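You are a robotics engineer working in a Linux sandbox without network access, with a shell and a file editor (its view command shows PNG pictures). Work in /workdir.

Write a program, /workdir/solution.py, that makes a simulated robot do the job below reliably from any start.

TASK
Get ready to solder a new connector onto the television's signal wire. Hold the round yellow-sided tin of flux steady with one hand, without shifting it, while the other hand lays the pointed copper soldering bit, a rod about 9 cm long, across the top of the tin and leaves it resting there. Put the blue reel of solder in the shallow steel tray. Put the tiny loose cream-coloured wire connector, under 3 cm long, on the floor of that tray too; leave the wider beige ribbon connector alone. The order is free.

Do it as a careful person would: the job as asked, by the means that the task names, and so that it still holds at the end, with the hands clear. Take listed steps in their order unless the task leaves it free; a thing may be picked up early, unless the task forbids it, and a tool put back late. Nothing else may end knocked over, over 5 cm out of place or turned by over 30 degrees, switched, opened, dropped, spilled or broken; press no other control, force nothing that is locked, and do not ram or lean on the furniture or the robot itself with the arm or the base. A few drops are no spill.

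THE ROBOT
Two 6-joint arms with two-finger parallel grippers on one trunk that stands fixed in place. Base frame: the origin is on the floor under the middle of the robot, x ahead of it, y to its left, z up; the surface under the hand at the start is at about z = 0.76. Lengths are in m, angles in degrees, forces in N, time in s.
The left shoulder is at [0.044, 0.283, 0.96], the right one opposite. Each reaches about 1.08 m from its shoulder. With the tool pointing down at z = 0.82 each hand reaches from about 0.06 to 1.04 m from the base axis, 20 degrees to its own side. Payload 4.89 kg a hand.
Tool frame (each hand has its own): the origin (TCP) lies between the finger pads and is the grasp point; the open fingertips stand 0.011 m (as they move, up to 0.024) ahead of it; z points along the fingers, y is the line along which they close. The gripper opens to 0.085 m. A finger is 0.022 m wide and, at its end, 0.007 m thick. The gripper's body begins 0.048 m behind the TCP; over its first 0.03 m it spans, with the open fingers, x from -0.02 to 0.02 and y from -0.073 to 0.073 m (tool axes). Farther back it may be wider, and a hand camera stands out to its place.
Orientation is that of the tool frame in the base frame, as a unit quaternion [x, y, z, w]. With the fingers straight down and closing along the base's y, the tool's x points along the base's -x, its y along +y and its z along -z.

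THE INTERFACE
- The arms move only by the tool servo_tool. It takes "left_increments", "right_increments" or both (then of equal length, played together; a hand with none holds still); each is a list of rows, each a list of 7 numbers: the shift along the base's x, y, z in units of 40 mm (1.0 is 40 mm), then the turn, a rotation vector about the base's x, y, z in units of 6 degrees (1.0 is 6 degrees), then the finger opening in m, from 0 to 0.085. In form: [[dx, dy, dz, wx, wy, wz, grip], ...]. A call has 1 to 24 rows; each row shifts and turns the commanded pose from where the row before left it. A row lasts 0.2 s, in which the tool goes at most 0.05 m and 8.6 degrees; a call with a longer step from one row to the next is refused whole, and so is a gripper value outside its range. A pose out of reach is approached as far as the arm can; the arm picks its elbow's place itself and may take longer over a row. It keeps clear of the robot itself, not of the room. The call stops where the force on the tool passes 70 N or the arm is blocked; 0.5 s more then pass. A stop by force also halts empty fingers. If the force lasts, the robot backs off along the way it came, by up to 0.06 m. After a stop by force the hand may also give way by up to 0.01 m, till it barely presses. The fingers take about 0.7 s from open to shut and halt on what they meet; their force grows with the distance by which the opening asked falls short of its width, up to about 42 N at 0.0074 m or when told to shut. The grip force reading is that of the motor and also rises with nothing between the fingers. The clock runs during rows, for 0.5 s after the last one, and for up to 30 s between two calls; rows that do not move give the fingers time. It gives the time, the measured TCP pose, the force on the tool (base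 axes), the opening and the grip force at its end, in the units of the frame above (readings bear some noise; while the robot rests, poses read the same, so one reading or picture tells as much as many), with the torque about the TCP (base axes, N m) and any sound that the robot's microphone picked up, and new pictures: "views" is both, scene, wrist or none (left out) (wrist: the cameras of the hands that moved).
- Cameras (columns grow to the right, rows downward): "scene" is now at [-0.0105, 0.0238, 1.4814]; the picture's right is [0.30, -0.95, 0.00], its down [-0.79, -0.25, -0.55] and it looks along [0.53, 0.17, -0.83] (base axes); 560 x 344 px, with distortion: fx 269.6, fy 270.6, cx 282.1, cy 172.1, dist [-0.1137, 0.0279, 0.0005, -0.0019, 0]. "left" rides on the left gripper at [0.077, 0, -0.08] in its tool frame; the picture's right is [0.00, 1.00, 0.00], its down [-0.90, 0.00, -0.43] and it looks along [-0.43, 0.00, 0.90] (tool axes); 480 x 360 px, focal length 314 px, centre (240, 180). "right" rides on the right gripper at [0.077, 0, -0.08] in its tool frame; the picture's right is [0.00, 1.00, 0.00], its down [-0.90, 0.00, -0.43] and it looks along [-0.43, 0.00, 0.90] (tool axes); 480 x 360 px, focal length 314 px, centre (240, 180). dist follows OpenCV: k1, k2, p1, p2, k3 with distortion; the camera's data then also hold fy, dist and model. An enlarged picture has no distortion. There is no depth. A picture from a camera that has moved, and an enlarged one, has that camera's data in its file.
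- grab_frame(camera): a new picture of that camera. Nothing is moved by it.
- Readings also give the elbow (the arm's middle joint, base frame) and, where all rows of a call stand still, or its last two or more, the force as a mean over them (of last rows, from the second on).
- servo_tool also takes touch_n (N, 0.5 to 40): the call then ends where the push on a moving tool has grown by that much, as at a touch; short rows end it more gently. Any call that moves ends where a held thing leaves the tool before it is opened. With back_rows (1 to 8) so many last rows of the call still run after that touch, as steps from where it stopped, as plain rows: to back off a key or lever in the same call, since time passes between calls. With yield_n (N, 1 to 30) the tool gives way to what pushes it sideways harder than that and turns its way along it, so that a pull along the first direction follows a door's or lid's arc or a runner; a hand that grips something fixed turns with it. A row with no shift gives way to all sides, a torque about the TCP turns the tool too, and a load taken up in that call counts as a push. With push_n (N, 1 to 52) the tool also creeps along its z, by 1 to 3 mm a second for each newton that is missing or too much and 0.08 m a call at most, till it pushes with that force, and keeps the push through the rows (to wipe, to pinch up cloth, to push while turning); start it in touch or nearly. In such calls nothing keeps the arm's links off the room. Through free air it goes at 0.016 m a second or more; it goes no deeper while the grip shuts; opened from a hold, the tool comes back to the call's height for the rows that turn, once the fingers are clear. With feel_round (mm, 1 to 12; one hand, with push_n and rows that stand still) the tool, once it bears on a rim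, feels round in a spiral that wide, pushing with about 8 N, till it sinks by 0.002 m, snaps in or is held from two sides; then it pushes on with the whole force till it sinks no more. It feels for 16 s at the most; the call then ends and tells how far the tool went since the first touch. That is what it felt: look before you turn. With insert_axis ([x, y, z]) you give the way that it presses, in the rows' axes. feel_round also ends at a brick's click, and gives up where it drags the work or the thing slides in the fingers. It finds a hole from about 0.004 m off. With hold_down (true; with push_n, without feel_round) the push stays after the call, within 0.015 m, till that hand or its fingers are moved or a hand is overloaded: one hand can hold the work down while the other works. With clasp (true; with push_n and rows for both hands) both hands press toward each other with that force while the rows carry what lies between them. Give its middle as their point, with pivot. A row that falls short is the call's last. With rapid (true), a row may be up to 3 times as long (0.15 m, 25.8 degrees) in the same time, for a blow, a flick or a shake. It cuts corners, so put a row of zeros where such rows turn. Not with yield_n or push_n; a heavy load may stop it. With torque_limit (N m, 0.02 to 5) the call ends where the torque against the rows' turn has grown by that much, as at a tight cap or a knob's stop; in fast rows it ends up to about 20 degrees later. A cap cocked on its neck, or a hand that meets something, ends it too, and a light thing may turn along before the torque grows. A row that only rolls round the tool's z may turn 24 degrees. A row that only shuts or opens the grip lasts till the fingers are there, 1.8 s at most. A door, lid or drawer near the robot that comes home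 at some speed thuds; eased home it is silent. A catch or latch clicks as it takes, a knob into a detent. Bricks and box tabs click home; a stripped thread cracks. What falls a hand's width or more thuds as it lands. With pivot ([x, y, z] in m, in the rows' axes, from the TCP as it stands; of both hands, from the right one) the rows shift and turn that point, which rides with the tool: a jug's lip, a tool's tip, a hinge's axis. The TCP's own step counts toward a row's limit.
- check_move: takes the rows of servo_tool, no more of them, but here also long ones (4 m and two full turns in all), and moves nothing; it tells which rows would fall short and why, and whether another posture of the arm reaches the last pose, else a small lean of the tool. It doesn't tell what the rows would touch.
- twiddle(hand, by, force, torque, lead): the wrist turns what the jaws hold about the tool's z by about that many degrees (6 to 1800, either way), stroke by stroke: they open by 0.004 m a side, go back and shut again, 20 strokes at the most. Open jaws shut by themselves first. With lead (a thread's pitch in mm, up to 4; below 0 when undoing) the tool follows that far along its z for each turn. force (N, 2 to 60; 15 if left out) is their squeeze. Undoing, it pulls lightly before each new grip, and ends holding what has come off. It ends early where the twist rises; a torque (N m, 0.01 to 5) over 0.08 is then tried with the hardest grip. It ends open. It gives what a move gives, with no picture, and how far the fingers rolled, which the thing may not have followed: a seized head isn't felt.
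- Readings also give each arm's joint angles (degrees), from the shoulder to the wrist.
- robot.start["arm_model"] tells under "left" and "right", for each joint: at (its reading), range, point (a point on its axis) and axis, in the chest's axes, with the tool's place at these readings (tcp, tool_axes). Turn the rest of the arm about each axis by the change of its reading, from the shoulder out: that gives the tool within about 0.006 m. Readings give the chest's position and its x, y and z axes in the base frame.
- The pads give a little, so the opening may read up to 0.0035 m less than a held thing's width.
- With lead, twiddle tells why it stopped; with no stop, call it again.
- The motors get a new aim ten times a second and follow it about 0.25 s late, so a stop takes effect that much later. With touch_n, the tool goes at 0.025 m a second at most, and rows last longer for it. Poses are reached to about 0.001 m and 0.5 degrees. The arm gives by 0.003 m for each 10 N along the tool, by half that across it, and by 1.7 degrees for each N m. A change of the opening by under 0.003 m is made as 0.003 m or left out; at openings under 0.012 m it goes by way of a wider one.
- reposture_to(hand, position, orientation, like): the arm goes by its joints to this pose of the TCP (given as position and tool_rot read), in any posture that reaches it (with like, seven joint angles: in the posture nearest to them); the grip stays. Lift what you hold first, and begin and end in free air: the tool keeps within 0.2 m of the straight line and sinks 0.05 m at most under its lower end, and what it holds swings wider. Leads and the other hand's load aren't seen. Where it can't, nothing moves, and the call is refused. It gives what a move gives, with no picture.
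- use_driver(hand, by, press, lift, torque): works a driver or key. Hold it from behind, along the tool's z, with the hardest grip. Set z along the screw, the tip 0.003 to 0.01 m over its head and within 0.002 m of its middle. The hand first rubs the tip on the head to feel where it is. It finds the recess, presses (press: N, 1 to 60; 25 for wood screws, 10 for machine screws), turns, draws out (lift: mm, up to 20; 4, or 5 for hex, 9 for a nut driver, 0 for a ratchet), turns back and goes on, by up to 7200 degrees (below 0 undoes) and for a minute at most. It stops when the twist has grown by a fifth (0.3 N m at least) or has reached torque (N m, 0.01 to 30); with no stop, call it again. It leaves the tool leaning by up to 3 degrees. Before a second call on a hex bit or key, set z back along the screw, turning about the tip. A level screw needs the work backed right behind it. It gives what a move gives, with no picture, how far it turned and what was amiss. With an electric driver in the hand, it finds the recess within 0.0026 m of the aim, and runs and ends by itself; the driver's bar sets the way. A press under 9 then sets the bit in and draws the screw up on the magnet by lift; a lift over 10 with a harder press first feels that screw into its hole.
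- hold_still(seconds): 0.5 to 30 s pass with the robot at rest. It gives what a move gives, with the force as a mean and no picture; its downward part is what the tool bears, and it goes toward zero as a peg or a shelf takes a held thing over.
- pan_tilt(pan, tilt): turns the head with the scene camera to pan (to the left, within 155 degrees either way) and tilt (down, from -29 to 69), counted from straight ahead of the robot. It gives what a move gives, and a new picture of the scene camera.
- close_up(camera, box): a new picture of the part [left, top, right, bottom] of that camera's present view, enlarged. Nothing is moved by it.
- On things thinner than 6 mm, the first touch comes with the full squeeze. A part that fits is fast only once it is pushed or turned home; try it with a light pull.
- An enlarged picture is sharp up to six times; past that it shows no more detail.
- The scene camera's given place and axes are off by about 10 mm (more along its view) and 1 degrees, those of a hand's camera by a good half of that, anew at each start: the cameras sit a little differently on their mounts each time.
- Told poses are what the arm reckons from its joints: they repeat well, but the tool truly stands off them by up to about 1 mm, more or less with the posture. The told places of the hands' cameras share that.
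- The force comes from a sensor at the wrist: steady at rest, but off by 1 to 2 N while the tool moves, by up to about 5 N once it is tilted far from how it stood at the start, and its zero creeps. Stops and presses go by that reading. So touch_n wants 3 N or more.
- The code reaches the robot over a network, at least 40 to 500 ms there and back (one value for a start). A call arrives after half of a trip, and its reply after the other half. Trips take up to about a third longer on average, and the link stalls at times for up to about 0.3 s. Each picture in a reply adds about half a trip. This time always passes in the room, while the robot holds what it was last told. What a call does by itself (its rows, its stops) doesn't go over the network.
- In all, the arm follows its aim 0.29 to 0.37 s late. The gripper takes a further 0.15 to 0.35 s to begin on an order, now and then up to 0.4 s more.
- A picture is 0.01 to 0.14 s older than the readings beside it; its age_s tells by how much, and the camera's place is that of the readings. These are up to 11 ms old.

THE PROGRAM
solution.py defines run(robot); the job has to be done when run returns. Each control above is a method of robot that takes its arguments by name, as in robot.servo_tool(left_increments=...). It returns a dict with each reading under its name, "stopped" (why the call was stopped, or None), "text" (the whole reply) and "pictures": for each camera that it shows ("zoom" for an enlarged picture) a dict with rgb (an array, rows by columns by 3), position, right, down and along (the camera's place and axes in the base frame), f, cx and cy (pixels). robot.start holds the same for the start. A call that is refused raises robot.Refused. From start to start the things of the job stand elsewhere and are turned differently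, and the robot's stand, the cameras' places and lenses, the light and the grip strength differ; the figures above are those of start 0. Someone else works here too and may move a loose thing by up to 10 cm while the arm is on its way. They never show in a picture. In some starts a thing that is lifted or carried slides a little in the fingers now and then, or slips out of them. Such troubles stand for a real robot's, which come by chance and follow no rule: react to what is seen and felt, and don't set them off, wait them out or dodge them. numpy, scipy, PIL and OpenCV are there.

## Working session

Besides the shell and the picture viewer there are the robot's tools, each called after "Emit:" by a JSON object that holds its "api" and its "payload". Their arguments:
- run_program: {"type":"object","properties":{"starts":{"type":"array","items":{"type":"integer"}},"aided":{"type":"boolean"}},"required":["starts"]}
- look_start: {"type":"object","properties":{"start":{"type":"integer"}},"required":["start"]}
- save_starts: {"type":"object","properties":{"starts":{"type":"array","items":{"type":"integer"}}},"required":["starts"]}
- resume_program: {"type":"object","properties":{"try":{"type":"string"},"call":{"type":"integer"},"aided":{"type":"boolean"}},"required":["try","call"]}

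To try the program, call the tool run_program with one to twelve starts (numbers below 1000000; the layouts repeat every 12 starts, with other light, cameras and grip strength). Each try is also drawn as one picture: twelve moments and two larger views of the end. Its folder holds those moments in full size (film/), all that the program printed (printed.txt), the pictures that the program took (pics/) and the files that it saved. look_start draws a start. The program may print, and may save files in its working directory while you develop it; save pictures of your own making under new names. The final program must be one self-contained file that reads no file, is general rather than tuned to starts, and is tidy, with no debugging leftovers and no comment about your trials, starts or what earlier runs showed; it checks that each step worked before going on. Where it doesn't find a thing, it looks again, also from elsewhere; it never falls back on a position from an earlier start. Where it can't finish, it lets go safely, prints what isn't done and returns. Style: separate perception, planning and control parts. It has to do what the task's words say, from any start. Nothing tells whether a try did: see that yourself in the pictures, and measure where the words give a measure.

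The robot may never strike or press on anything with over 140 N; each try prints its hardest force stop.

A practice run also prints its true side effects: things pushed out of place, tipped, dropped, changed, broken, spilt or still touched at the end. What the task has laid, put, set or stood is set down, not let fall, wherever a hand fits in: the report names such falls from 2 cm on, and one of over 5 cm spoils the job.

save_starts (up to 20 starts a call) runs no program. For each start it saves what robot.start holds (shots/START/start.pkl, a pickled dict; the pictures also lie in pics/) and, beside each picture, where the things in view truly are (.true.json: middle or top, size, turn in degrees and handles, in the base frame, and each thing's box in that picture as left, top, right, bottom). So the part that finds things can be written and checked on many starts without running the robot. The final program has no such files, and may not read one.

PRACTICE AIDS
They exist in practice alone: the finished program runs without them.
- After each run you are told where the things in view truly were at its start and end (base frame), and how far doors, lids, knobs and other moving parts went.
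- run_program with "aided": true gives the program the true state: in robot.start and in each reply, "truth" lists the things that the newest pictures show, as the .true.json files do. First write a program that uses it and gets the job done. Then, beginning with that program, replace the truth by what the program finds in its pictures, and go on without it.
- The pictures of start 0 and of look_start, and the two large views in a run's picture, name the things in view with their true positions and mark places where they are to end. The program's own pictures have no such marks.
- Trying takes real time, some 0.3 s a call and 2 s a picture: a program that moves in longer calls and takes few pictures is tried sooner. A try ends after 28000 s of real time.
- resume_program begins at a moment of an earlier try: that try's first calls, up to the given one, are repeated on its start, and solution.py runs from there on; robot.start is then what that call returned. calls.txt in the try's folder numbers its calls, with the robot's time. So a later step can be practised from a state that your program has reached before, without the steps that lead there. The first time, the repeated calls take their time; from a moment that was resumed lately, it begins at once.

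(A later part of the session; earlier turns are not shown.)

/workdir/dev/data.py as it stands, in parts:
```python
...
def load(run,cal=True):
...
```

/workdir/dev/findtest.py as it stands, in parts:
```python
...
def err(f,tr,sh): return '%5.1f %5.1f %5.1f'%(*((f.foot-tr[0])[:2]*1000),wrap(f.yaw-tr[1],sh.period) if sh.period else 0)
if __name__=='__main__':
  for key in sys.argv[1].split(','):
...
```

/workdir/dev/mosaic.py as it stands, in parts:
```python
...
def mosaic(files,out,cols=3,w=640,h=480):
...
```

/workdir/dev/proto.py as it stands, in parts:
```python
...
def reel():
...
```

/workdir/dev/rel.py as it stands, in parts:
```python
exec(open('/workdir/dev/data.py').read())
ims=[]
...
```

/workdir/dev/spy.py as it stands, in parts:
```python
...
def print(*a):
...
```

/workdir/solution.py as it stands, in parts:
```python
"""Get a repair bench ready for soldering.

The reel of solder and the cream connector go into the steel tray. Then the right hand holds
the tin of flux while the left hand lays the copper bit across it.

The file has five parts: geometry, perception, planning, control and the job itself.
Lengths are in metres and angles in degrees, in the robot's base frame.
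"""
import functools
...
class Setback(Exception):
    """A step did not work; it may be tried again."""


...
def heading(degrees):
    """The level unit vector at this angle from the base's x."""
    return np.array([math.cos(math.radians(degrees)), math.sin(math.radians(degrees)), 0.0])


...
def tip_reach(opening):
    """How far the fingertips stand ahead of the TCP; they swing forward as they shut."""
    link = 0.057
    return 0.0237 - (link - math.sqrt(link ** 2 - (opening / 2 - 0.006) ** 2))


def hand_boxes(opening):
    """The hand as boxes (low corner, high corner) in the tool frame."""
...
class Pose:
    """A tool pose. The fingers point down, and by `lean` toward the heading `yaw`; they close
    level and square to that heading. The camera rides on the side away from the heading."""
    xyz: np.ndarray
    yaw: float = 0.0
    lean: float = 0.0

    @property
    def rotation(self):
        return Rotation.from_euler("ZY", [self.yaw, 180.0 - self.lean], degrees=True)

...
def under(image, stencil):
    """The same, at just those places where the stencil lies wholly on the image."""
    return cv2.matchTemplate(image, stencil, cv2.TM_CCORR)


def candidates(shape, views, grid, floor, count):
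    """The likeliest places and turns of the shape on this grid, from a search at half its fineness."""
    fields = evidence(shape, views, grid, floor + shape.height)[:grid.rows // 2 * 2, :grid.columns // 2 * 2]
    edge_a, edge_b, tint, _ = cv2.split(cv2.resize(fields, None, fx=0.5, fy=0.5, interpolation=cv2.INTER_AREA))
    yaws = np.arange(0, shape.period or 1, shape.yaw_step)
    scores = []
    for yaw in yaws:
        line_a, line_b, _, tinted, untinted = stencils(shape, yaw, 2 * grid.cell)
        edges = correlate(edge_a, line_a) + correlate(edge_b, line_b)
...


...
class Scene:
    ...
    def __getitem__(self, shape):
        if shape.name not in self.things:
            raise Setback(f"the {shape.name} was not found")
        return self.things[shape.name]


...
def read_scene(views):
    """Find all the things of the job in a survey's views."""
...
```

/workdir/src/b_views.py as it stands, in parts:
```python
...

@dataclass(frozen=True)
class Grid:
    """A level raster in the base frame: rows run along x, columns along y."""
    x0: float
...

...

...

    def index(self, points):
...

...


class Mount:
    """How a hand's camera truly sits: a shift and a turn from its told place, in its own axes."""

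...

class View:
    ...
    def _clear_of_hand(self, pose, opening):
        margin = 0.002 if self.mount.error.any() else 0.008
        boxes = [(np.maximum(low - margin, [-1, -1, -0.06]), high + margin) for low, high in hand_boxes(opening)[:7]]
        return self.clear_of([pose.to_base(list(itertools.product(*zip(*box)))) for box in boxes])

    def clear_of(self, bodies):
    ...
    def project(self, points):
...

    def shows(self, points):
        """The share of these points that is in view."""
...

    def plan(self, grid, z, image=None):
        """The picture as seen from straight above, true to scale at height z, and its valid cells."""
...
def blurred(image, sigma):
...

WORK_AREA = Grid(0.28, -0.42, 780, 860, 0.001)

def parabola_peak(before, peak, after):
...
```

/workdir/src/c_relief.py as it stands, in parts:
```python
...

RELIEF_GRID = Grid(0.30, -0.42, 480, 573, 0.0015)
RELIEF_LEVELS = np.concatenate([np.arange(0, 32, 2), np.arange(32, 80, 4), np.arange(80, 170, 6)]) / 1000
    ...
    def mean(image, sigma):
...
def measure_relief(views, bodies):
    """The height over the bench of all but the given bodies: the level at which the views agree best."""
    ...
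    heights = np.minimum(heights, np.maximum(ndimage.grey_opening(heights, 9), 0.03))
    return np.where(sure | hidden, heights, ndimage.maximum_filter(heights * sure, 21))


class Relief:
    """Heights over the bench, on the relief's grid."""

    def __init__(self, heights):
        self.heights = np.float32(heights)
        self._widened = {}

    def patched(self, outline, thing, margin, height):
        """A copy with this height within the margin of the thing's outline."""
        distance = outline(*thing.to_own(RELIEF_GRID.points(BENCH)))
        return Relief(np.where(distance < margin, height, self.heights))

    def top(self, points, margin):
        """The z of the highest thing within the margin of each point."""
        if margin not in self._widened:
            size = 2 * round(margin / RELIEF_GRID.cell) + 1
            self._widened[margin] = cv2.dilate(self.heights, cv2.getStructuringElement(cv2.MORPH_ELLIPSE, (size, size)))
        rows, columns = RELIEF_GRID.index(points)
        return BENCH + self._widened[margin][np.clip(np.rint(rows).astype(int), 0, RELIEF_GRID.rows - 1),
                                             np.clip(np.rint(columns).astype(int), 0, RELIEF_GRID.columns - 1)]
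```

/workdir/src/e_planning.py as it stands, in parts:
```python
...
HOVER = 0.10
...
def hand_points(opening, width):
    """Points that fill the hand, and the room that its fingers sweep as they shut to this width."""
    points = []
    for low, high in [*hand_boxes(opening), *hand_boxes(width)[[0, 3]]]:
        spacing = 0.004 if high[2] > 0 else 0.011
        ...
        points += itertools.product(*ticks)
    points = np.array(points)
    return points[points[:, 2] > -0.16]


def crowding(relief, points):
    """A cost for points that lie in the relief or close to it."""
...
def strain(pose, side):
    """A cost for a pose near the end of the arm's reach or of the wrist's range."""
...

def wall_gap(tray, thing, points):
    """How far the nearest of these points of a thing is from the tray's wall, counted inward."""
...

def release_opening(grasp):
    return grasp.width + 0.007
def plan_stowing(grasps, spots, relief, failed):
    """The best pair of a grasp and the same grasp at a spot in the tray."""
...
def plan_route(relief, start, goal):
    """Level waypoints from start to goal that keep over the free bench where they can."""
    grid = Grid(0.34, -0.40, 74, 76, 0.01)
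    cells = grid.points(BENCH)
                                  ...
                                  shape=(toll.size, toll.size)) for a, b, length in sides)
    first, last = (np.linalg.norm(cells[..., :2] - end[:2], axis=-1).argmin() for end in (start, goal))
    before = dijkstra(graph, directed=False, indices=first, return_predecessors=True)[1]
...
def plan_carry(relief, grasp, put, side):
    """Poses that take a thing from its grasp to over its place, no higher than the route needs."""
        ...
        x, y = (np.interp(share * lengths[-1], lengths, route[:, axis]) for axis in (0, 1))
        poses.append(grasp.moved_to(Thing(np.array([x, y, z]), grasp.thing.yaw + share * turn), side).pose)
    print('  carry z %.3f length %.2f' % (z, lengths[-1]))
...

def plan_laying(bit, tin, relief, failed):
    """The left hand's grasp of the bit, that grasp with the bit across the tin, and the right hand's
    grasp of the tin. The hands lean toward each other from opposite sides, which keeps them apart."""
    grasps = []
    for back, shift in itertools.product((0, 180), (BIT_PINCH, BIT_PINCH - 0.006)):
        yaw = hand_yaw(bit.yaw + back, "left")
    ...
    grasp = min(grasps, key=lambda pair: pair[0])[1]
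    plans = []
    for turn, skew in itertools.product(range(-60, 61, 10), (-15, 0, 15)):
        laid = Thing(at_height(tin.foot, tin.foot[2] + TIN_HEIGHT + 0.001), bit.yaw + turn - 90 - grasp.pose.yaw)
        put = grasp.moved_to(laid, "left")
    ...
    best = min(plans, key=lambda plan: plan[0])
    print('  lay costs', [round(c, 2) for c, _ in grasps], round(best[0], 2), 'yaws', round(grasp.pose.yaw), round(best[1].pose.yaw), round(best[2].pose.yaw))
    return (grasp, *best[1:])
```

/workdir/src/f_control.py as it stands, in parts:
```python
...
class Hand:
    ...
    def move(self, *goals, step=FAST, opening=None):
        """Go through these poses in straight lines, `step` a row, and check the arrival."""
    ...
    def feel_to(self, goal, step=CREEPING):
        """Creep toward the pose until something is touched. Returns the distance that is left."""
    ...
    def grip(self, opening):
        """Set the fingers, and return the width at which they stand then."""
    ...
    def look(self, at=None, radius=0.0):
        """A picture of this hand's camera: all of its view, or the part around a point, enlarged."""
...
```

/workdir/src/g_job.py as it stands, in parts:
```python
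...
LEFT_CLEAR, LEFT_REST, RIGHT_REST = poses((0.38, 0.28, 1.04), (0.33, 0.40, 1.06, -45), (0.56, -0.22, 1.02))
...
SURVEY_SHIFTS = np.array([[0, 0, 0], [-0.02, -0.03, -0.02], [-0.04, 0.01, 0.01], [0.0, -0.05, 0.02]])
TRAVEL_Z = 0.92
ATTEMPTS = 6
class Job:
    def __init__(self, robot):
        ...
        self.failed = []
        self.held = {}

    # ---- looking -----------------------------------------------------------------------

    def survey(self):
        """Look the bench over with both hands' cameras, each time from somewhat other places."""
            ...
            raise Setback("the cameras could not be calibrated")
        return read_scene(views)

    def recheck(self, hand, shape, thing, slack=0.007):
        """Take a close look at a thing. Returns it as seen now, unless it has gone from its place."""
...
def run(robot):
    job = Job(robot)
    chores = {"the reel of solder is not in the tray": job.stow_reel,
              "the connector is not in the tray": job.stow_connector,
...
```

View /workdir/view/m.png

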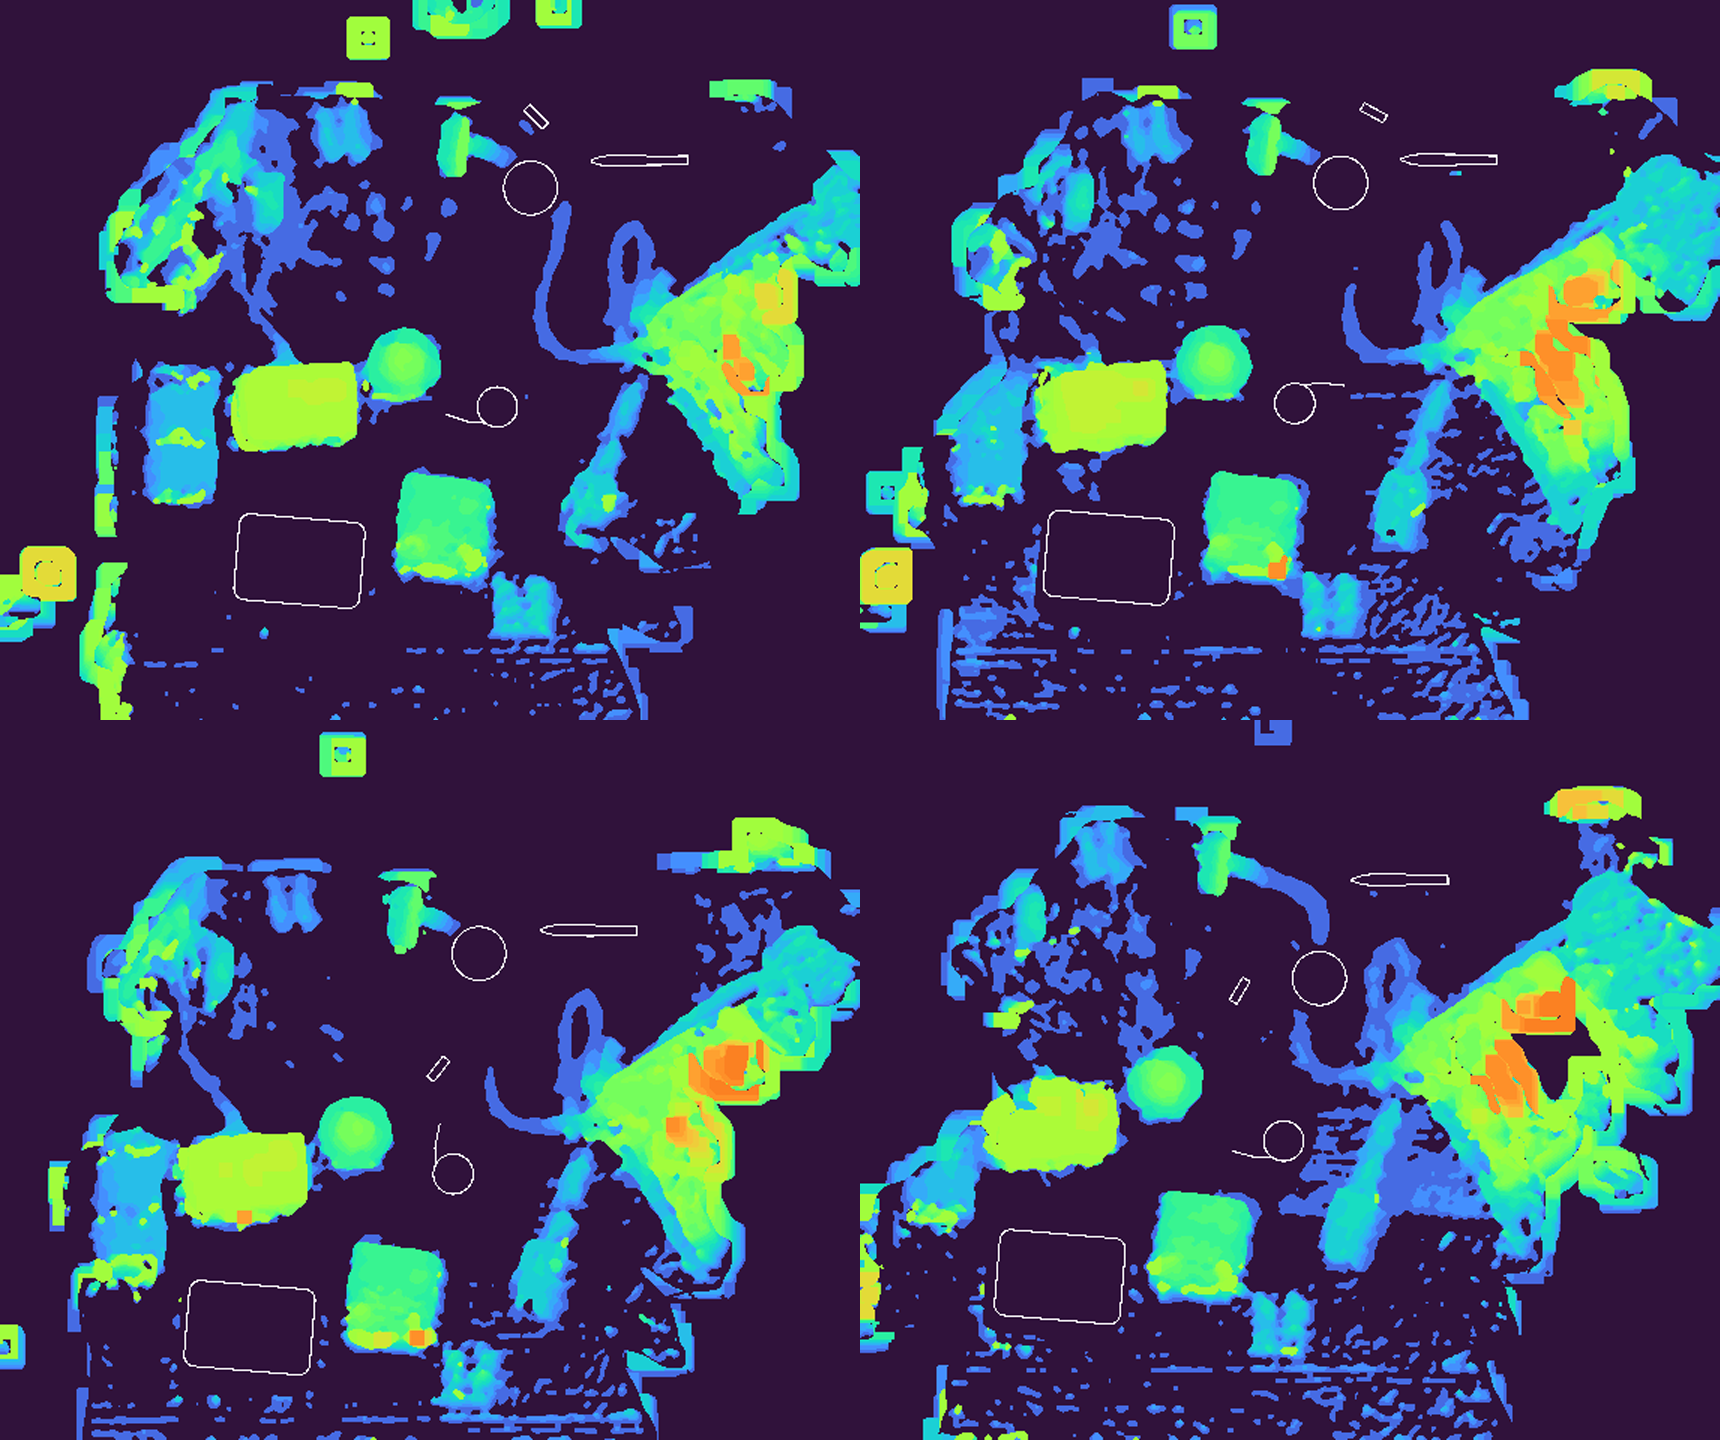

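```bash
cd /workdir && cat > src/a_geometry.py <<'E'
"""Get a repair bench ready for soldering.

The reel of solder and the cream connector go into the steel tray. Then the right hand holds
the tin of flux while the left hand lays the copper bit across it.

The file has five parts: geometry, perception, planning, control and the job itself.
Lengths are in metres and angles in degrees, in the robot's base frame.
"""
import functools
import itertools
import math
from collections.abc import Callable
from dataclasses import dataclass, replace

import cv2
import numpy as np
from scipy import ndimage, sparse
from scipy.optimize import minimize
from scipy.sparse.csgraph import dijkstra
from scipy.spatial.transform import Rotation


class Setback(Exception):
    """A step did not work; it may be tried again."""


# ======================================================================================
# Geometry: frames and the hand
# ======================================================================================

BENCH = 0.76
UP = np.array([0.0, 0.0, 1.0])

WIDE_OPEN = 0.085
FINGER_HALF_WIDTH = 0.011
CAMERA_PLACE = np.array([0.077, 0.0, -0.08])
CAMERA_TILT = 25.5


def heading(degrees):
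    """The level unit vector at this angle from the base's x."""
    return np.array([math.cos(math.radians(degrees)), math.sin(math.radians(degrees)), 0.0])


def wrap(angle, period=360.0):
    return (angle + period / 2) % period - period / 2


def at_height(point, z):
    return np.array([point[0], point[1], z])


def level_distance(a, b):
    return math.hypot(a[0] - b[0], a[1] - b[1])


def tip_reach(opening):
    """How far the fingertips stand ahead of the TCP; they swing forward as they shut."""
    link = 0.057
    return 0.0237 - (link - math.sqrt(link ** 2 - (opening / 2 - 0.006) ** 2))


def finger_boxes(opening):
    """Both fingers as boxes (low corner, high corner) in the tool frame: the pads, then what is behind them."""
    tip, half = tip_reach(opening), opening / 2
    parts = [((-0.011, half, tip - 0.037), (0.011, half + 0.007, tip)),
             ((-0.011, half + 0.007, tip - 0.037), (0.011, half + 0.014, tip - 0.006)),
             ((-0.014, half, tip - 0.058), (0.014, half + 0.027, tip - 0.040))]
    return np.array([box for low, high in parts
                     for box in ((low, high), ((low[0], -high[1], low[2]), (high[0], -low[1], high[2])))])


PALM_BOX = np.array([(-0.020, -0.073, -0.103), (0.020, 0.073, -0.036)])
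WRIST_BOXES = np.array([((-0.038, -0.038, -0.160), (0.038, 0.038, -0.103)),
                        ((-0.054, -0.017, -0.119), (-0.031, 0.017, -0.083)),
                        ((0.038, -0.022, -0.120), (0.104, 0.022, -0.085))])


@dataclass(frozen=True)
class Pose:
    """A tool pose. The fingers point down, and by `lean` toward the heading `yaw`; they close
    level and square to that heading. The camera rides on the side away from the heading."""
    xyz: np.ndarray
    yaw: float = 0.0
    lean: float = 0.0

    @functools.cached_property
    def rotation(self):
        return Rotation.from_euler("ZY", [self.yaw, 180.0 - self.lean], degrees=True)

    def shifted(self, shift):
        return replace(self, xyz=self.xyz + shift)

    def raised_to(self, z):
        return replace(self, xyz=at_height(self.xyz, max(z, self.xyz[2])))

    def toward(self, other, share):
        return Pose(self.xyz + share * (other.xyz - self.xyz), self.yaw + share * (other.yaw - self.yaw),
                    self.lean + share * (other.lean - self.lean))

    def to_base(self, points):
        return self.xyz + np.asarray(points) @ self.rotation.as_matrix().T

    def to_tool(self, points):
        return (np.asarray(points) - self.xyz) @ self.rotation.as_matrix()


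@dataclass(frozen=True)
class Grid:
    """A level raster in the base frame: rows run along x, columns along y."""
    x0: float
    y0: float
    rows: int
    columns: int
    cell: float

    @classmethod
    def around(cls, point, radius, cell):
        count = int(round(radius / cell))
        return cls(point[0] - count * cell, point[1] - count * cell, 2 * count + 1, 2 * count + 1, cell)

    @classmethod
    def of_work_area(cls, cell):
        """The part of the bench that the hands can reach."""
        return cls(0.31, -0.40, int(0.74 / cell), int(0.82 / cell), cell)

    def point(self, row, column, z):
        return np.stack(np.broadcast_arrays(self.x0 + row * self.cell, self.y0 + column * self.cell, z), axis=-1)

    def points(self, z):
        return self.point(*np.indices((self.rows, self.columns)), z)

    def nearest(self, points):
        """The rows and columns of the cells nearest to these points."""
        return (np.clip(np.rint((points[..., 0] - self.x0) / self.cell).astype(int), 0, self.rows - 1),
                np.clip(np.rint((points[..., 1] - self.y0) / self.cell).astype(int), 0, self.columns - 1))


# ======================================================================================
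# Geometry: the things of the job
#
# An outline gives the signed distance, below zero inside, of points (u, v) in a thing's own frame.
# ======================================================================================

REEL_RADIUS, REEL_HOLE, REEL_HEIGHT = 0.020, 0.0088, 0.026
TAIL_PATH, TAIL_HEIGHT = ((0.010, 0.0254, 0.049), (0.0183, 0.0202, 0.0171)), 0.020
CONNECTOR_LENGTH, CONNECTOR_WIDTH, CONNECTOR_HEIGHT = 0.026, 0.009, 0.007
CONNECTOR_SLOTS = np.arange(-2.5, 3) * 0.004
TIN_RADIUS, TIN_HEIGHT = 0.0275, 0.017
BIT_LENGTH, BIT_RADIUS = 0.096, 0.0052
BIT_PROFILE = ((-0.048, -0.008, -0.006, 0.030, 0.040, 0.048), (0.0044, 0.0044, 0.0055, 0.0055, 0.0038, 0.0008))
TRAY_LENGTH, TRAY_WIDTH, TRAY_CORNER, TRAY_FLOOR, TRAY_RIM = 0.126, 0.086, 0.011, 0.003, 0.020


def box_distance(u, v, length, width, corner):
    a, b = np.abs(u) - length / 2 + corner, np.abs(v) - width / 2 + corner
    return np.hypot(np.maximum(a, 0), np.maximum(b, 0)) + np.minimum(np.maximum(a, b), 0) - corner


def reel_outline(u, v):
    return np.hypot(u, v) - REEL_RADIUS


def flange_outline(u, v):
    return np.maximum(reel_outline(u, v), REEL_HOLE - np.hypot(u, v))


def tail_outline(u, v):
    """The stiff end of the solder wire, which stands out from the reel."""
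    half = TAIL_PATH[0][-1] / 2
    return np.maximum(np.abs(v - np.interp(u, *TAIL_PATH)), np.abs(u - half) - half) - 0.001


def tin_outline(u, v):
    return np.hypot(u, v) - TIN_RADIUS + 0.0007


def tray_outline(u, v):
    return box_distance(u, v, TRAY_LENGTH, TRAY_WIDTH, TRAY_CORNER)


def tray_wall_outline(u, v):
    return np.abs(tray_outline(u, v) + 0.001) - 0.001


def bit_outline(u, v):
    return np.maximum(np.abs(v) - np.interp(u, *BIT_PROFILE), np.abs(u) - BIT_LENGTH / 2)


def connector_outline(u, v):
    return box_distance(u, v, CONNECTOR_LENGTH, CONNECTOR_WIDTH - 0.0005, 0.0008)


def slotted_outline(u, v):
    slots = np.min([box_distance(u - place, v, 0.002, 0.005, 0.0) for place in CONNECTOR_SLOTS], axis=0)
    return np.maximum(connector_outline(u, v), -slots)


@dataclass(frozen=True)
class Shape:
    """A kind of thing: the room that it takes, and how it looks from above."""
    name: str
    parts: tuple            # outline and top of each solid part; the part to grasp comes first
    face: Callable          # the outline that is looked for
    height: float           # of that outline
    reach: float            # of that outline from its middle
    period: float           # the turn after which it looks the same; 0 if it is round
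    cell: float             # the fineness at which it is looked at
    tint: tuple             # a mix of the logs of red, green and blue, which is higher by 1 or more
    tinted: tuple           # in this band of distances from the outline
    untinted: tuple         # than in this one
    least_score: float

    @property
    def margin(self):
        return self.reach + self.untinted[1]

    @property
    def yaw_step(self):
        return math.degrees(3.0 * self.cell / self.reach)

    @functools.cached_property
    def rim(self):
        """The corners of the convex figure round all its parts."""
        points = Grid.around((0, 0), TRAY_LENGTH, 0.001).points(0.0)[..., :2]
        inside = np.any([outline(points[..., 0], points[..., 1]) < 0.0005 for outline, _ in self.parts], axis=0)
        return cv2.convexHull(np.float32(points[inside]))[:, 0]


REEL = Shape("reel of solder", ((reel_outline, REEL_HEIGHT), (tail_outline, TAIL_HEIGHT)),
             flange_outline, REEL_HEIGHT, reach=REEL_RADIUS, period=0, cell=0.001,
             tint=(-1.3, 0.0, 1.3), tinted=(-1, -0.001), untinted=(0.004, 0.014), least_score=0.40)
TIN = Shape("tin of flux", ((tin_outline, TIN_HEIGHT),),
            tin_outline, TIN_HEIGHT, reach=TIN_RADIUS, period=0, cell=0.001,
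            tint=(0.0, 11.0, -11.0), tinted=(0.0, 0.004), untinted=(0.014, 0.02), least_score=0.36)
TRAY = Shape("tray", ((tray_outline, TRAY_FLOOR), (tray_wall_outline, TRAY_RIM)),
             tray_outline, TRAY_RIM, reach=0.6 * TRAY_LENGTH, period=180, cell=0.0012,
             tint=(-9.0, 0.0, 9.0), tinted=(-0.005, 0.001), untinted=(0.01, 0.016), least_score=0.36)
BIT = Shape("copper bit", ((bit_outline, 2 * BIT_RADIUS),),
            bit_outline, BIT_RADIUS, reach=BIT_LENGTH / 2, period=360, cell=0.001,
            tint=(3.5, -3.5, 0.0), tinted=(-1, -0.001), untinted=(0.003, 0.008), least_score=0.38)
CONNECTOR = Shape("cream connector", ((connector_outline, CONNECTOR_HEIGHT),),
                  slotted_outline, CONNECTOR_HEIGHT, reach=0.53 * CONNECTOR_LENGTH, period=180, cell=0.0006,
                  tint=(0.7, 1.4, 0.0), tinted=(-1, -0.0003), untinted=(0.002, 0.006), least_score=0.25)
TUMBLED_CONNECTOR = replace(CONNECTOR, face=connector_outline, height=0.006, least_score=0.40)


@dataclass(frozen=True)
class Thing:
    """A thing in its place: the middle of its underside, its turn, and how well it was seen there."""
    shape: Shape
    foot: np.ndarray
    yaw: float = 0.0
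    score: float = 0.0

    def to_base(self, points):
        points = np.asarray(points)
        return self.foot + points[..., :1] * heading(self.yaw) + points[..., 1:] * heading(self.yaw + 90)

    def to_own(self, points):
        offsets = np.asarray(points) - self.foot
        return offsets @ heading(self.yaw), offsets @ heading(self.yaw + 90)

    def corners(self):
        rim = self.to_base(self.shape.rim)
        return np.vstack([rim, rim + max(top for _, top in self.shape.parts) * UP])
E
python3 - <<'E'
p='/workdir/src/b_views.py'; s=open(p).read()
a=s.index('@dataclass(frozen=True)\nclass Grid'); b=s.index('class Mount')
s=s[:a]+s[b:]
s=s.replace('''        boxes = [(np.maximum(low - margin, [-1, -1, -0.06]), high + margin) for low, high in hand_boxes(opening)[:7]]
''','''        boxes = [(np.maximum(low - margin, [-1, -1, -0.06]), high + margin)
                 for low, high in (*finger_boxes(opening), PALM_BOX)]
''')
s=s.replace("WORK_AREA = Grid(0.28, -0.42, 780, 860, 0.001)","WORK_AREA = Grid.of_work_area(0.001)")
open(p,'w').write(s)

p='/workdir/src/c_relief.py'; s=open(p).read()
s=s.replace("Grid(0.30, -0.42, 480, 573, 0.0015)","Grid.of_work_area(0.0015)")
s=s[:s.index('class Relief')]+'''class Relief:
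    """The z of the highest surface at each cell."""

    def __init__(self, tops):
        self.tops = np.float32(tops)
        self._widened = {}

    def with_parts(self, thing, parts):
        u, v = thing.to_own(RELIEF_GRID.points(BENCH))
        return Relief(np.max([self.tops, *((outline(u, v) < 0.001) * (thing.foot[2] + top) for outline, top in parts)],
                             axis=0))

    def top(self, points, margin):
        """The z of the highest surface within the margin of each point."""
        if margin not in self._widened:
            size = 2 * round(margin / RELIEF_GRID.cell) + 1
            self._widened[margin] = cv2.dilate(self.tops, cv2.getStructuringElement(cv2.MORPH_ELLIPSE, (size, size)))
        return self._widened[margin][RELIEF_GRID.nearest(points)]
'''
s=s.replace("return np.where(sure | hidden, heights, ndimage.maximum_filter(heights * sure, 21))","return Relief(BENCH + np.where(sure | hidden, heights, ndimage.maximum_filter(heights * sure, 21)))")
open(p,'w').write(s)
E
cat > src/d_finding.py <<'E'


# ======================================================================================
# Perception: finding things by their outlines and tints
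# ======================================================================================

def edge_field(logs):
    """Edges as vectors of their doubled angle, so that their sense does not count; none is longer than 1."""
    channels = blurred(np.dstack([logs.mean(axis=-1), 1.5 * (logs[..., :2] - logs[..., 1:])]), 0.8)
    along_x, along_y = np.gradient(channels, axis=(0, 1))
    xx, yy, xy = (blurred(product.sum(axis=-1), 0.6) for product in (along_x ** 2, along_y ** 2, along_x * along_y))
    scale = xx + yy + 0.5 * blurred(xx + yy, 3.0) + 0.03 ** 2
    return np.dstack([xx - yy, 2 * xy]) / scale[..., None]


def evidence(shape, views, grid, floor):
    """Edges and tint at the height of the shape's outline, as a mean over the views, and where any of them sees."""
    sums = np.zeros((grid.rows, grid.columns, 3), np.float32)
    count = np.zeros((grid.rows, grid.columns, 1), np.float32)
    for view in views:
        rgb, valid = view.plan(grid, floor + shape.height)
        if valid.any():
            logs = np.log(rgb + 10.0) - view.usual_logs
            sums += np.dstack([edge_field(logs), logs @ np.float32(shape.tint)]) * valid[..., None]
            count += valid[..., None]
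    return np.dstack([sums / np.maximum(count, 1), np.sign(count)])


def stencils(shape, yaw, cell):
    """The outline's edges, its weight and the two bands, as filters for this turn of the shape."""
    distance = shape.face(*Thing(shape, np.zeros(3), yaw).to_own(Grid.around((0, 0), shape.margin, cell).points(0.0)))
    slope_x, slope_y = np.gradient(distance)
    angle = 2 * np.arctan2(slope_y, slope_x)
    line = np.exp(-0.5 * (distance / (0.7 * cell)) ** 2)
    line /= line.sum()
    bands = [(low < distance) & (distance < high) for low, high in (shape.tinted, shape.untinted)]
    return np.float32([line * np.cos(angle), line * np.sin(angle), line, *(band / band.sum() for band in bands)])


def correlate(image, stencil):
    return cv2.filter2D(image, -1, stencil, borderType=cv2.BORDER_CONSTANT)


def under(image, stencil):
    """The same, at just those places where the stencil lies wholly on the image."""
    return cv2.matchTemplate(image, stencil, cv2.TM_CCORR)


def candidates(shape, views, grid, floor, count=4):
    """The likeliest places and turns of the shape on this grid, from a search at half its fineness."""
    fields = evidence(shape, views, grid, floor)[:grid.rows // 2 * 2, :grid.columns // 2 * 2]
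    edge_a, edge_b, tint, _ = cv2.split(cv2.resize(fields, None, fx=0.5, fy=0.5, interpolation=cv2.INTER_AREA))
    yaws = np.arange(0, min(shape.period, 180) or 1, shape.yaw_step)
    scores = []
    for yaw in yaws:
        line_a, line_b, _, tinted, untinted = stencils(shape, yaw, 2 * grid.cell)
        edges = correlate(edge_a, line_a) + correlate(edge_b, line_b)
        scores.append(edges * np.clip(correlate(tint, tinted - untinted), 0, 1))
    best, turn = np.max(scores, axis=0), np.argmax(scores, axis=0)
    peaks = np.argwhere(best == ndimage.maximum_filter(best, 5))
    peaks = peaks[np.argsort(-best[tuple(peaks.T)])[:count]]
    return [Thing(shape, grid.point(2 * row + 0.5, 2 * column + 0.5, floor), yaws[turn[row, column]])
            for row, column in peaks]


def refine(thing, views, slack=0.008):
    """The best fit of a thing within the slack of where it is thought to be."""
    shape, floor = thing.shape, thing.foot[2]
    grid = Grid.around(thing.foot, shape.margin + slack, shape.cell)
    edge_a, edge_b, tint, seen = cv2.split(evidence(shape, views, grid, floor))
    yaws = [thing.yaw]
    if shape.period:
        yaws = np.add.outer(thing.yaw + np.arange(0, shape.period, 180), shape.yaw_step * np.linspace(-1, 1, 9)).ravel()
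    best = replace(thing, score=0.0)
    for yaw in yaws:
        line_a, line_b, line, tinted, untinted = stencils(shape, yaw, grid.cell)
        edges = (under(edge_a, line_a) + under(edge_b, line_b)) / np.maximum(under(seen, line), 0.6)
        contrast = (under(tint, tinted) / np.maximum(under(seen, tinted), 0.2)
                    - under(tint, untinted) / np.maximum(under(seen, untinted), 0.2))
        score = edges * np.clip(contrast, 0, 1)
        row, column = np.unravel_index(score.argmax(), score.shape)
        if score[row, column] > best.score:
            near = np.pad(edges, 1, mode="reflect")[row:row + 3, column:column + 3]
            shift = np.clip([parabola_peak(*near[:, 1]), parabola_peak(*near[1])], -0.5, 0.5) + len(line) // 2
            foot = grid.point(row + shift[0], column + shift[1], floor)
            best = Thing(shape, foot, wrap(yaw), float(score[row, column]))
    return best


def find(shape, views, places):
    """The best fit of the shape in these places (grid, z of the floor), or None if none is good enough."""
    fits = [refine(rough, views) for grid, floor in places for rough in candidates(shape, views, grid, floor)]
    best = max(fits, key=lambda thing: thing.score)
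    print('  find', shape.name, best.foot.round(4), round(best.yaw), round(best.score, 2))
    return best if best.score >= shape.least_score else None


def turned_by_tail(reel, views):
    """The reel, turned so that its tail lies on the thin pale line that the views show; None if they show none."""
    along = np.linspace(0.016, TAIL_PATH[0][-1], 34)
    strips = np.stack(np.broadcast_arrays(along, np.interp(along, *TAIL_PATH) + np.arange(-8, 9)[:, None] * 0.0004), -1)
    yaws = np.arange(-180.0, 180.0)
    points = np.array([replace(reel, yaw=yaw).to_base(strips) for yaw in yaws]) + TAIL_HEIGHT * UP
    total = np.zeros(len(yaws))
    for view in views:
        blue, seen = view.sample(blurred(np.log(view.rgb[..., 2] + 10), 0.6), points)
        ridge = (blue[:, 4:-4] - np.maximum(blue[:, :-8], blue[:, 8:])) * seen[:, 4:-4]
        total += np.clip(ridge / 0.2, 0, 1).mean(axis=-1).max(axis=-1)
    total = ndimage.gaussian_filter1d(total, 1.0, mode="wrap")
    best = yaws[total.argmax()]
    print('  tail', best, total.max().round(2), total[np.abs(wrap(yaws - best)) > 15].max().round(2))
    return replace(reel, yaw=best) if total.max() > 1.5 * total[np.abs(wrap(yaws - best)) > 15].max() else None


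def find_fallen(shape, views, point):
    """A thing that was lost near this point: it may lie on something else, or on its side."""
    places = [(Grid.around(point, 0.07 + shape.margin, shape.cell), BENCH + rise) for rise in np.arange(0, 0.04, 0.004)]
    return find(shape, views, places) or (find(TUMBLED_CONNECTOR, views, places) if shape is CONNECTOR else None)


class Scene:
    """What a survey shows: the things of the job, and the relief of everything else."""

    def __init__(self, views, lost):
        """`lost` tells, by name, where things have slipped out of the fingers."""
        self.things = {}
        for shape, support in ((TRAY, None), (TIN, None), (REEL, TRAY), (CONNECTOR, TRAY), (BIT, TIN)):
            places = [(Grid.of_work_area(shape.cell), BENCH)]
            if support and support.name in self.things:
                places.append((Grid.around(self[support].foot, support.reach + shape.margin, shape.cell),
                               BENCH + support.parts[0][1]))
            thing = find(shape, views, places)
            if not thing and shape.name in lost:
                thing = find_fallen(shape, views, lost[shape.name])
            if thing and shape is REEL:
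                thing = turned_by_tail(thing, views)
            if thing:
                self.note(thing)
        self.background = measure_relief(views, [thing.corners() for thing in self.things.values()])

    def __getitem__(self, shape):
        if shape.name not in self.things:
            raise Setback(f"the {shape.name} was not found")
        return self.things[shape.name]

    def note(self, thing):
        self.things[thing.shape.name] = thing

    def obstacles(self, *grasped):
        """The relief of everything but what is to be grasped of these things."""
        relief, names = self.background, [thing.shape.name for thing in grasped]
        for name, thing in self.things.items():
            relief = relief.with_parts(thing, thing.shape.parts[1:] if name in names else thing.shape.parts)
        return relief
E
python3 - <<'E'
p='/workdir/src/b_views.py'; s=open(p).read()
a=s.index('    def shows('); b=s.index('    def plan(')
s=s[:a]+'''    def sample(self, image, points):
        """The image's values at these points, and which of them are in view."""
        pixels = np.float32(self.project(points)).reshape(-1, points.shape[-2], 2)
        return (cv2.remap(image, pixels, None, cv2.INTER_LINEAR).reshape(points.shape[:-1]),
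                cv2.remap(self.clear, pixels, None, cv2.INTER_NEAREST).reshape(points.shape[:-1]) > 0)

'''+s[b:]
open(p,'w').write(s)

p='/workdir/src/e_planning.py'; s=open(p).read()
s=s.replace("for low, high in [*hand_boxes(opening), *hand_boxes(width)[[0, 3]]]:","for low, high in (*finger_boxes(opening), *finger_boxes(width)[:2], PALM_BOX, *WRIST_BOXES):")
s=s.replace("    points = np.array(points)\n    return points[points[:, 2] > -0.16]\n","    return np.array(points)\n")
a=s.index('def wall_gap'); b=s.index('def release_opening')
s=s[:a]+'''def wall_gap(tray, points):
    """How far the nearest of these points is from the tray's wall, counted inward."""
    return -np.max(tray_outline(*tray.to_own(points)))


def tray_spots(tray, shape, relief):
    """For each turn of a thing, its best few places on the tray's floor, each with a cost."""
    for turn in range(0, 360, 15):
        spots = []
        for place in itertools.product(np.arange(-42, 43, 6) / 1000, np.arange(-24, 25, 6) / 1000):
            spot = Thing(shape, tray.to_base(place) + TRAY_FLOOR * UP, tray.yaw + turn)
            rim = spot.to_base(shape.rim)
            gap = wall_gap(tray, rim)
            if gap > 0.005:
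                spots.append((spot, crowding(relief, rim) + 150 * max(0.016 - gap, 0)))
        yield from sorted(spots, key=lambda pair: pair[1])[:8]


'''+s[b:]
s=s.replace("Grid(0.34, -0.40, 74, 76, 0.01)","Grid.of_work_area(0.01)")
s=s.replace("first, last = (np.linalg.norm(cells[..., :2] - end[:2], axis=-1).argmin() for end in (start, goal))","first, last = number[grid.nearest(start)], number[grid.nearest(goal)]")
s=s.replace("Thing(np.array([x, y, z]), grasp.thing.yaw + share * turn)","replace(grasp.thing, foot=np.array([x, y, z]), yaw=grasp.thing.yaw + share * turn)")
s=s.replace("laid = Thing(at_height(tin.foot, tin.foot[2] + TIN_HEIGHT + 0.001),","laid = Thing(BIT, tin.foot + TIN_HEIGHT * UP,")
s=s.replace("[round(c, 2) for c, _ in grasps]","[round(float(c), 2) for c, _ in grasps]")
open(p,'w').write(s)

p='/workdir/src/g_job.py'; s=open(p).read()
a=s.index('    def recheck(')
s=s[:a].replace("return read_scene(views)","return Scene(views, self.lost)").replace("        self.held = {}\n","        self.held = {}\n        self.lost = {}\n")+'''    def recheck(self, hand, thing, slack=0.007):
        """Take a close look at a thing. Returns it as seen now, unless it has gone from its place."""
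        shape = thing.shape
        view = hand.look(thing.foot + shape.height * UP, shape.margin + 0.012)
        seen = refine(thing, [view], slack + 0.003)
        print('  recheck', shape.name, view.number, ((seen.foot - thing.foot) * 1000).round(1), round(wrap(seen.yaw - thing.yaw), 1), round(seen.score, 2))
        if seen.score < shape.least_score or level_distance(seen.foot, thing.foot) > slack:
            raise Setback(f"the {shape.name} is not where it should be")
        return seen

    # ---- handling ----------------------------------------------------------------------

    def travel(self, hand, goal, opening):
        """Go up, across and down with an empty hand."""
        if hand.pose.xyz[2] < TRAVEL_Z - 0.005:
            hand.move(hand.pose.raised_to(TRAVEL_Z))
        hand.move(goal.raised_to(TRAVEL_Z), goal, opening=opening)

    def take_hold(self, hand, grasp):
        """Come down on a thing, making sure that it is still there, and close on it."""
        name = grasp.thing.shape.name
        self.travel(hand, grasp.pose.shifted(HOVER * UP), grasp.opening)
        self.recheck(hand, grasp.thing)
        hand.move(grasp.pose.shifted(0.045 * UP))
        seen = self.recheck(hand, grasp.thing)
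        across = heading(grasp.pose.yaw + 90)
        pose = grasp.pose.shifted(across * ((seen.foot - grasp.thing.foot) @ across))
        self.failed.append(grasp)
        hand.move(pose.shifted(0.042 * UP))
        short = hand.feel_to(pose)
        if short > 0.003:
            raise Setback(f"the fingers met something on their way down to the {name}")
        self.held[hand] = replace(grasp, pose=hand.pose)
        hand.grip(grasp.squeeze)
        print('  grip', name, 'short %.4f' % short, hand.width, hand.reading[hand.side + '_grasp_force'])
        if not (self.holds(hand) and -0.0075 < hand.width - grasp.width < 0.004):
            raise Setback(f"the fingers missed the {name}")
        self.failed.pop()

    def holds(self, hand):
        """Whether something keeps the fingers from shutting as far as they were told."""
        return hand.width > self.held[hand].squeeze + 0.0015

    def carry(self, hand, *path):
        hand.move(*path, step=Hand.CARRYING)
        for other, grasp in self.held.items():
            if not self.holds(other):
                raise Setback(f"the {grasp.thing.shape.name} is no longer in the fingers")

    def set_down(self, hand, pose, overshoot=0.004):
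        """Lower the held thing until it touches, and open the fingers."""
        left = hand.feel_to(pose.shifted(-overshoot * UP))
        print('  set down, above plan %.4f' % (left - overshoot), hand.width)
        self.let_go(hand)

    def let_go(self, hand):
        grasp = self.held.pop(hand)
        self.lost[grasp.thing.shape.name] = hand.pose.xyz
        hand.grip(grasp.opening if grasp.width > 0.05 else release_opening(grasp))

    def rise(self, hand):
        hand.move(hand.pose.shifted(0.04 * UP), step=0.012)

    def put_back(self, hand):
        """Return what the hand holds to where it was taken from."""
        pose = self.held[hand].pose
        try:
            if self.holds(hand) and np.linalg.norm(hand.pose.xyz - pose.xyz) > 0.003:
                z = max(hand.pose.xyz[2], pose.xyz[2] + 0.042)
                hand.move(hand.pose.raised_to(z), pose.raised_to(z), step=Hand.CARRYING)
                hand.feel_to(pose.shifted(-0.004 * UP))
        finally:
            self.let_go(hand)

    def withdraw(self):
        """Put back whatever is still held, and lift both hands clear."""
        for hand in (self.left, self.right):
            for step in (self.put_back, self.rise) if hand in self.held else (self.rise,):
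                try:
                    step(hand)
                except (Setback, self.robot.Refused) as trouble:
                    print(f"While withdrawing: {trouble}.")

    # ---- the chores ----------------------------------------------------------------------

    def stow(self, shape, grasps_of):
        """Bring a thing onto the tray's floor, and see that it is there."""
        thing, tray = self.scene[shape], self.scene[TRAY]
        if not lies_in(thing, tray):
            relief = self.scene.obstacles(thing)
            grasp, put = plan_stowing(grasps_of(thing), tray_spots(tray, thing.shape, relief), relief, self.failed)
            path = plan_carry(relief, grasp, put, "right")
            self.take_hold(self.right, grasp)
            self.carry(self.right, *path)
            self.recheck(self.right, tray)
            self.set_down(self.right, put.pose)
            self.rise(self.right)
            thing = put.thing
        self.travel(self.right, viewpoint(thing, self.right.pose), WIDE_OPEN)
        self.scene.note(self.recheck(self.right, thing, slack=0.015))
        if not lies_in(self.scene[shape], self.recheck(self.right, tray, slack=0.015)):
            raise Setback(f"the {shape.name} is not in the tray")

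    def stow_reel(self):
        self.stow(REEL, reel_grasps)

    def stow_connector(self):
        self.stow(CONNECTOR, connector_grasps)

    def lay_bit(self):
        """Pick the bit up with the left hand, hold the tin with the right, and lay the bit across it."""
        bit, tin = self.scene[BIT], self.scene[TIN]
        if not rests_across(bit, tin):
            grasp, put, hold = plan_laying(bit, tin, self.scene, self.failed)
            self.travel(self.right, RIGHT_REST, WIDE_OPEN)
            self.take_hold(self.left, grasp)
            away = -heading(put.pose.yaw)
            above = put.pose.shifted(0.013 * UP)
            self.carry(self.left, self.left.pose.raised_to(above.xyz[2]), above.shifted(0.075 * away))
            self.take_hold(self.right, hold)
            self.carry(self.left, above)
            self.recheck(self.right, replace(put.thing, foot=put.thing.foot + 0.013 * UP), slack=0.02)
            self.set_down(self.left, put.pose, overshoot=0.0005)
            self.left.move(self.left.pose.shifted(0.012 * away + 0.025 * UP), step=0.008)
            self.left.move(self.left.pose.shifted(0.03 * away + 0.10 * UP))
            self.let_go(self.right)
            self.rise(self.right)
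            self.left.move(LEFT_CLEAR, LEFT_REST)
            bit = put.thing
        self.travel(self.right, viewpoint(tin, self.right.pose), WIDE_OPEN)
        self.scene.note(self.recheck(self.right, bit, slack=0.02))
        if not rests_across(self.scene[BIT], self.recheck(self.right, tin, slack=0.012)):
            raise Setback("the bit does not rest across the tin")

    def attempt(self, chore):
        """Do a chore, looking the bench over anew after each setback. Returns whether it is done."""
        for _ in range(ATTEMPTS):
            try:
                self.scene = self.scene or self.survey()
                chore()
                return True
            except (Setback, self.robot.Refused) as trouble:
                print(f"Setback: {trouble}.")
                self.scene = None
                self.withdraw()
        return False


def viewpoint(thing, pose):
    """A pose, turned about as this one, from which the camera looks down on the thing."""
    yaw = float(np.clip(pose.yaw, -45, 90))
    return Pose(at_height(thing.foot - 0.04 * heading(yaw) - [0.02, 0, 0], TRAVEL_Z), yaw, 10.0)


def lies_in(thing, tray):
    return thing.foot[2] < BENCH + TRAY_FLOOR + 0.003 and wall_gap(tray, thing.foot) > 0


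def rests_across(bit, tin):
    along, across = bit.to_own(tin.foot)
    return bit.foot[2] > tin.foot[2] + TIN_HEIGHT / 2 and abs(along) < 0.018 and abs(across) < 0.016


def run(robot):
    job = Job(robot)
    chores = {"the reel of solder is not in the tray": job.stow_reel,
              "the connector is not in the tray": job.stow_connector,
              "the bit does not lie across the tin": job.lay_bit}
    undone = [lack for lack, chore in chores.items() if not job.attempt(chore)]
    print("Not done: " + "; ".join(undone) + "." if undone else "Done.")
'''
s=s.replace("TRAVEL_Z = 0.92","TRAVEL_Z = 0.89")
open(p,'w').write(s)
p='/workdir/src/e_planning.py'; s=open(p).read()
s=s.replace("def plan_laying(bit, tin, relief, failed):","def plan_laying(bit, tin, scene, failed):")
s=s.replace("    grasps = []\n    for back, shift","    relief, grasps = scene.obstacles(bit), []\n    for back, shift")
s=s.replace("    plans = []\n    for turn, skew","    relief, plans = scene.obstacles(bit, tin), []\n    for turn, skew")
open(p,'w').write(s)
E
cat > dev/plantest.py <<'E'
exec(open('/workdir/dev/data.py').read())
ims=[]
def show(relief,g,op=None):
    G=Grid.around(g.thing.foot,0.075,0.0005); H=relief.top(G.points(0),0.0)-BENCH
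    im=cv2.applyColorMap(np.clip(np.sqrt(np.maximum(H,0)/0.12)*255,0,255).astype('u1'),cv2.COLORMAP_TURBO)
    im[np.abs(g.thing.shape.parts[0][0](*g.thing.to_own(G.points(0))))<0.0004]=(0,255,255)
    P=g.pose.to_base(hand_points(op or g.opening,g.width)); d=relief.top(P,0.003)-0.001-P[:,2]
    for p,dd in zip(P,d):
        if p[2]<0.785 or dd>0:
            r,c=G.nearest(p); cv2.circle(im,(int(c),int(r)),1,(0,0,255) if dd>0 else (255,255,255),-1)
    cv2.putText(im,'%.1f %.1f'%(crowding(relief,P),strain(g.pose.shifted(0.1*UP),'right')),(3,14),0,0.5,(255,255,255),1)
    ims.append(im)
SH={s.name:s for s in (REEL,TIN,TRAY,BIT,CONNECTOR)}
def scene_of(run,k=0):
    cf=run+'/scene%d.pkl'%k
    if os.path.exists(cf):
        th,H=pickle.load(open(cf,'rb')); S=Scene.__new__(Scene); S.things={k:Thing(SH[k],*v) for k,v in th.items()}; S.background=Relief(H)
    else:
        V,M=load(run); V=[v for v in V if not v.zoom]; S=Scene(V[12*k:12*k+12],{}); pickle.dump(({k:(v.foot,v.yaw,v.score) for k,v in S.things.items()},S.background.tops),open(cf,'wb'))
    return S
if __name__=='__main__':
  for run in sys.argv[1:]:
    S=scene_of(*((run.split(':')[0],int(run.split(':')[1])) if ':' in run else (run,))); tray=S[TRAY]
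    for sh,gr in ((REEL,reel_grasps),(CONNECTOR,connector_grasps)):
        t=time.time(); thing=S[sh]; relief=S.obstacles(thing)
        g,p=plan_stowing(gr(thing),tray_spots(tray,sh,relief),relief,[]); show(relief,g); show(relief,p,release_opening(p)); plan_carry(relief,g,p,'right'); S.note(p.thing)
    a,b,c=plan_laying(S[BIT],S[TIN],S,[]); relief=S.obstacles(S[BIT],S[TIN]); show(relief,c); show(relief,b)
  mosaic(ims,'view/m.png',6,301,301)
E
OMP_NUM_THREADS=1 timeout 500 python3 dev/plantest.py runs/012_start1[3578]
```

```text
  find tray [ 0.8604 -0.1214  0.76  ] 85 0.64
  find tin of flux [0.4872 0.1098 0.76  ] 0 0.59
  find reel of solder [0.7063 0.0766 0.76  ] 0 0.69
  tail -101.0 4.56 0.44
  find cream connector [0.416  0.1156 0.76  ] 45 0.48
  find copper bit [0.4599 0.2184 0.76  ] -90 0.66
  plan cost 0.22 pick 0.13 spot 0.00 yaw -30 -> -24 lean 0 opening 0.054 at [ 0.861 -0.115  0.763] 265
  carry z 0.801 length 0.26
  plan cost 1.80 pick 0.00 spot 0.45 yaw 45 -> 70 lean 0 opening 0.022 at [ 0.845 -0.156  0.763] 430
  carry z 0.801 length 0.63
  lay costs [0.05, 0.65, 9.14, 9.74] 0.09 yaws -90 -90 90
  find tray [ 0.857 -0.172  0.76 ] 85 0.6
  find tin of flux [0.4821 0.06   0.76  ] 0 0.54
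  find reel of solder [0.7026 0.0141 0.76  ] 0 0.67
  tail 91.0 4.79 0.52
  find cream connector [0.412  0.0929 0.76  ] 62 0.38
  find copper bit [0.4592 0.1685 0.76  ] -90 0.68
  plan cost 0.25 pick 0.16 spot 0.00 yaw -22 -> -28 lean 0 opening 0.054 at [ 0.856 -0.178  0.763] 85
  carry z 0.801 length 0.26
  plan cost 1.74 pick 0.01 spot 0.45 yaw 62 -> 70 lean 0 opening 0.022 at [ 0.872 -0.137  0.763] 430
  carry z 0.798 length 0.57
  lay costs [1.01, 4.18, 9.14, 9.74] 0.09 yaws -90 -90 90
  find tray [ 0.9071 -0.1712  0.76  ] 85 0.61
  find tin of flux [0.5328 0.0582 0.76  ] 0 0.55
  find reel of solder [0.7533 0.0326 0.76  ] 0 0.69
  tail 174.0 3.37 0.68
  find cream connector [0.6482 0.0176 0.76  ] 142 0.48
  find copper bit [0.5097 0.1679 0.76  ] -90 0.66
  plan cost 0.40 pick 0.10 spot 0.04 yaw 60 -> -14 lean 0 opening 0.054 at [ 0.913 -0.178  0.763] 100
  carry z 0.801 length 0.30
  plan cost 2.01 pick 0.26 spot 0.45 yaw -38 -> 70 lean 12 opening 0.022 at [ 0.922 -0.136  0.763] 250
  carry z 0.801 length 0.35
  lay costs [0.05, 0.65, 9.14, 9.74] 0.09 yaws -90 -90 90
  find tray [ 0.8562 -0.2208  0.76  ] 85 0.58
  find tin of flux [0.5576 0.0386 0.76  ] 0 0.54
  find reel of solder [0.7203 0.003  0.76  ] 0 0.67
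  tail -98.0 3.53 0.24
  find cream connector [ 0.5699 -0.0409  0.76  ] 150 0.33
  find copper bit [0.459  0.1192 0.76  ] -90 0.66
  plan cost 0.22 pick 0.13 spot 0.00 yaw -30 -> -27 lean 0 opening 0.054 at [ 0.857 -0.215  0.763] 265
  carry z 0.801 length 0.30
  plan cost 2.03 pick 0.05 spot 0.39 yaw -30 -> 55 lean 0 opening 0.022 at [ 0.841 -0.256  0.763] 235
  carry z 0.801 length 0.39
  lay costs [0.05, 0.65, 9.14, 9.74] 0.09 yaws -90 -90 90
```

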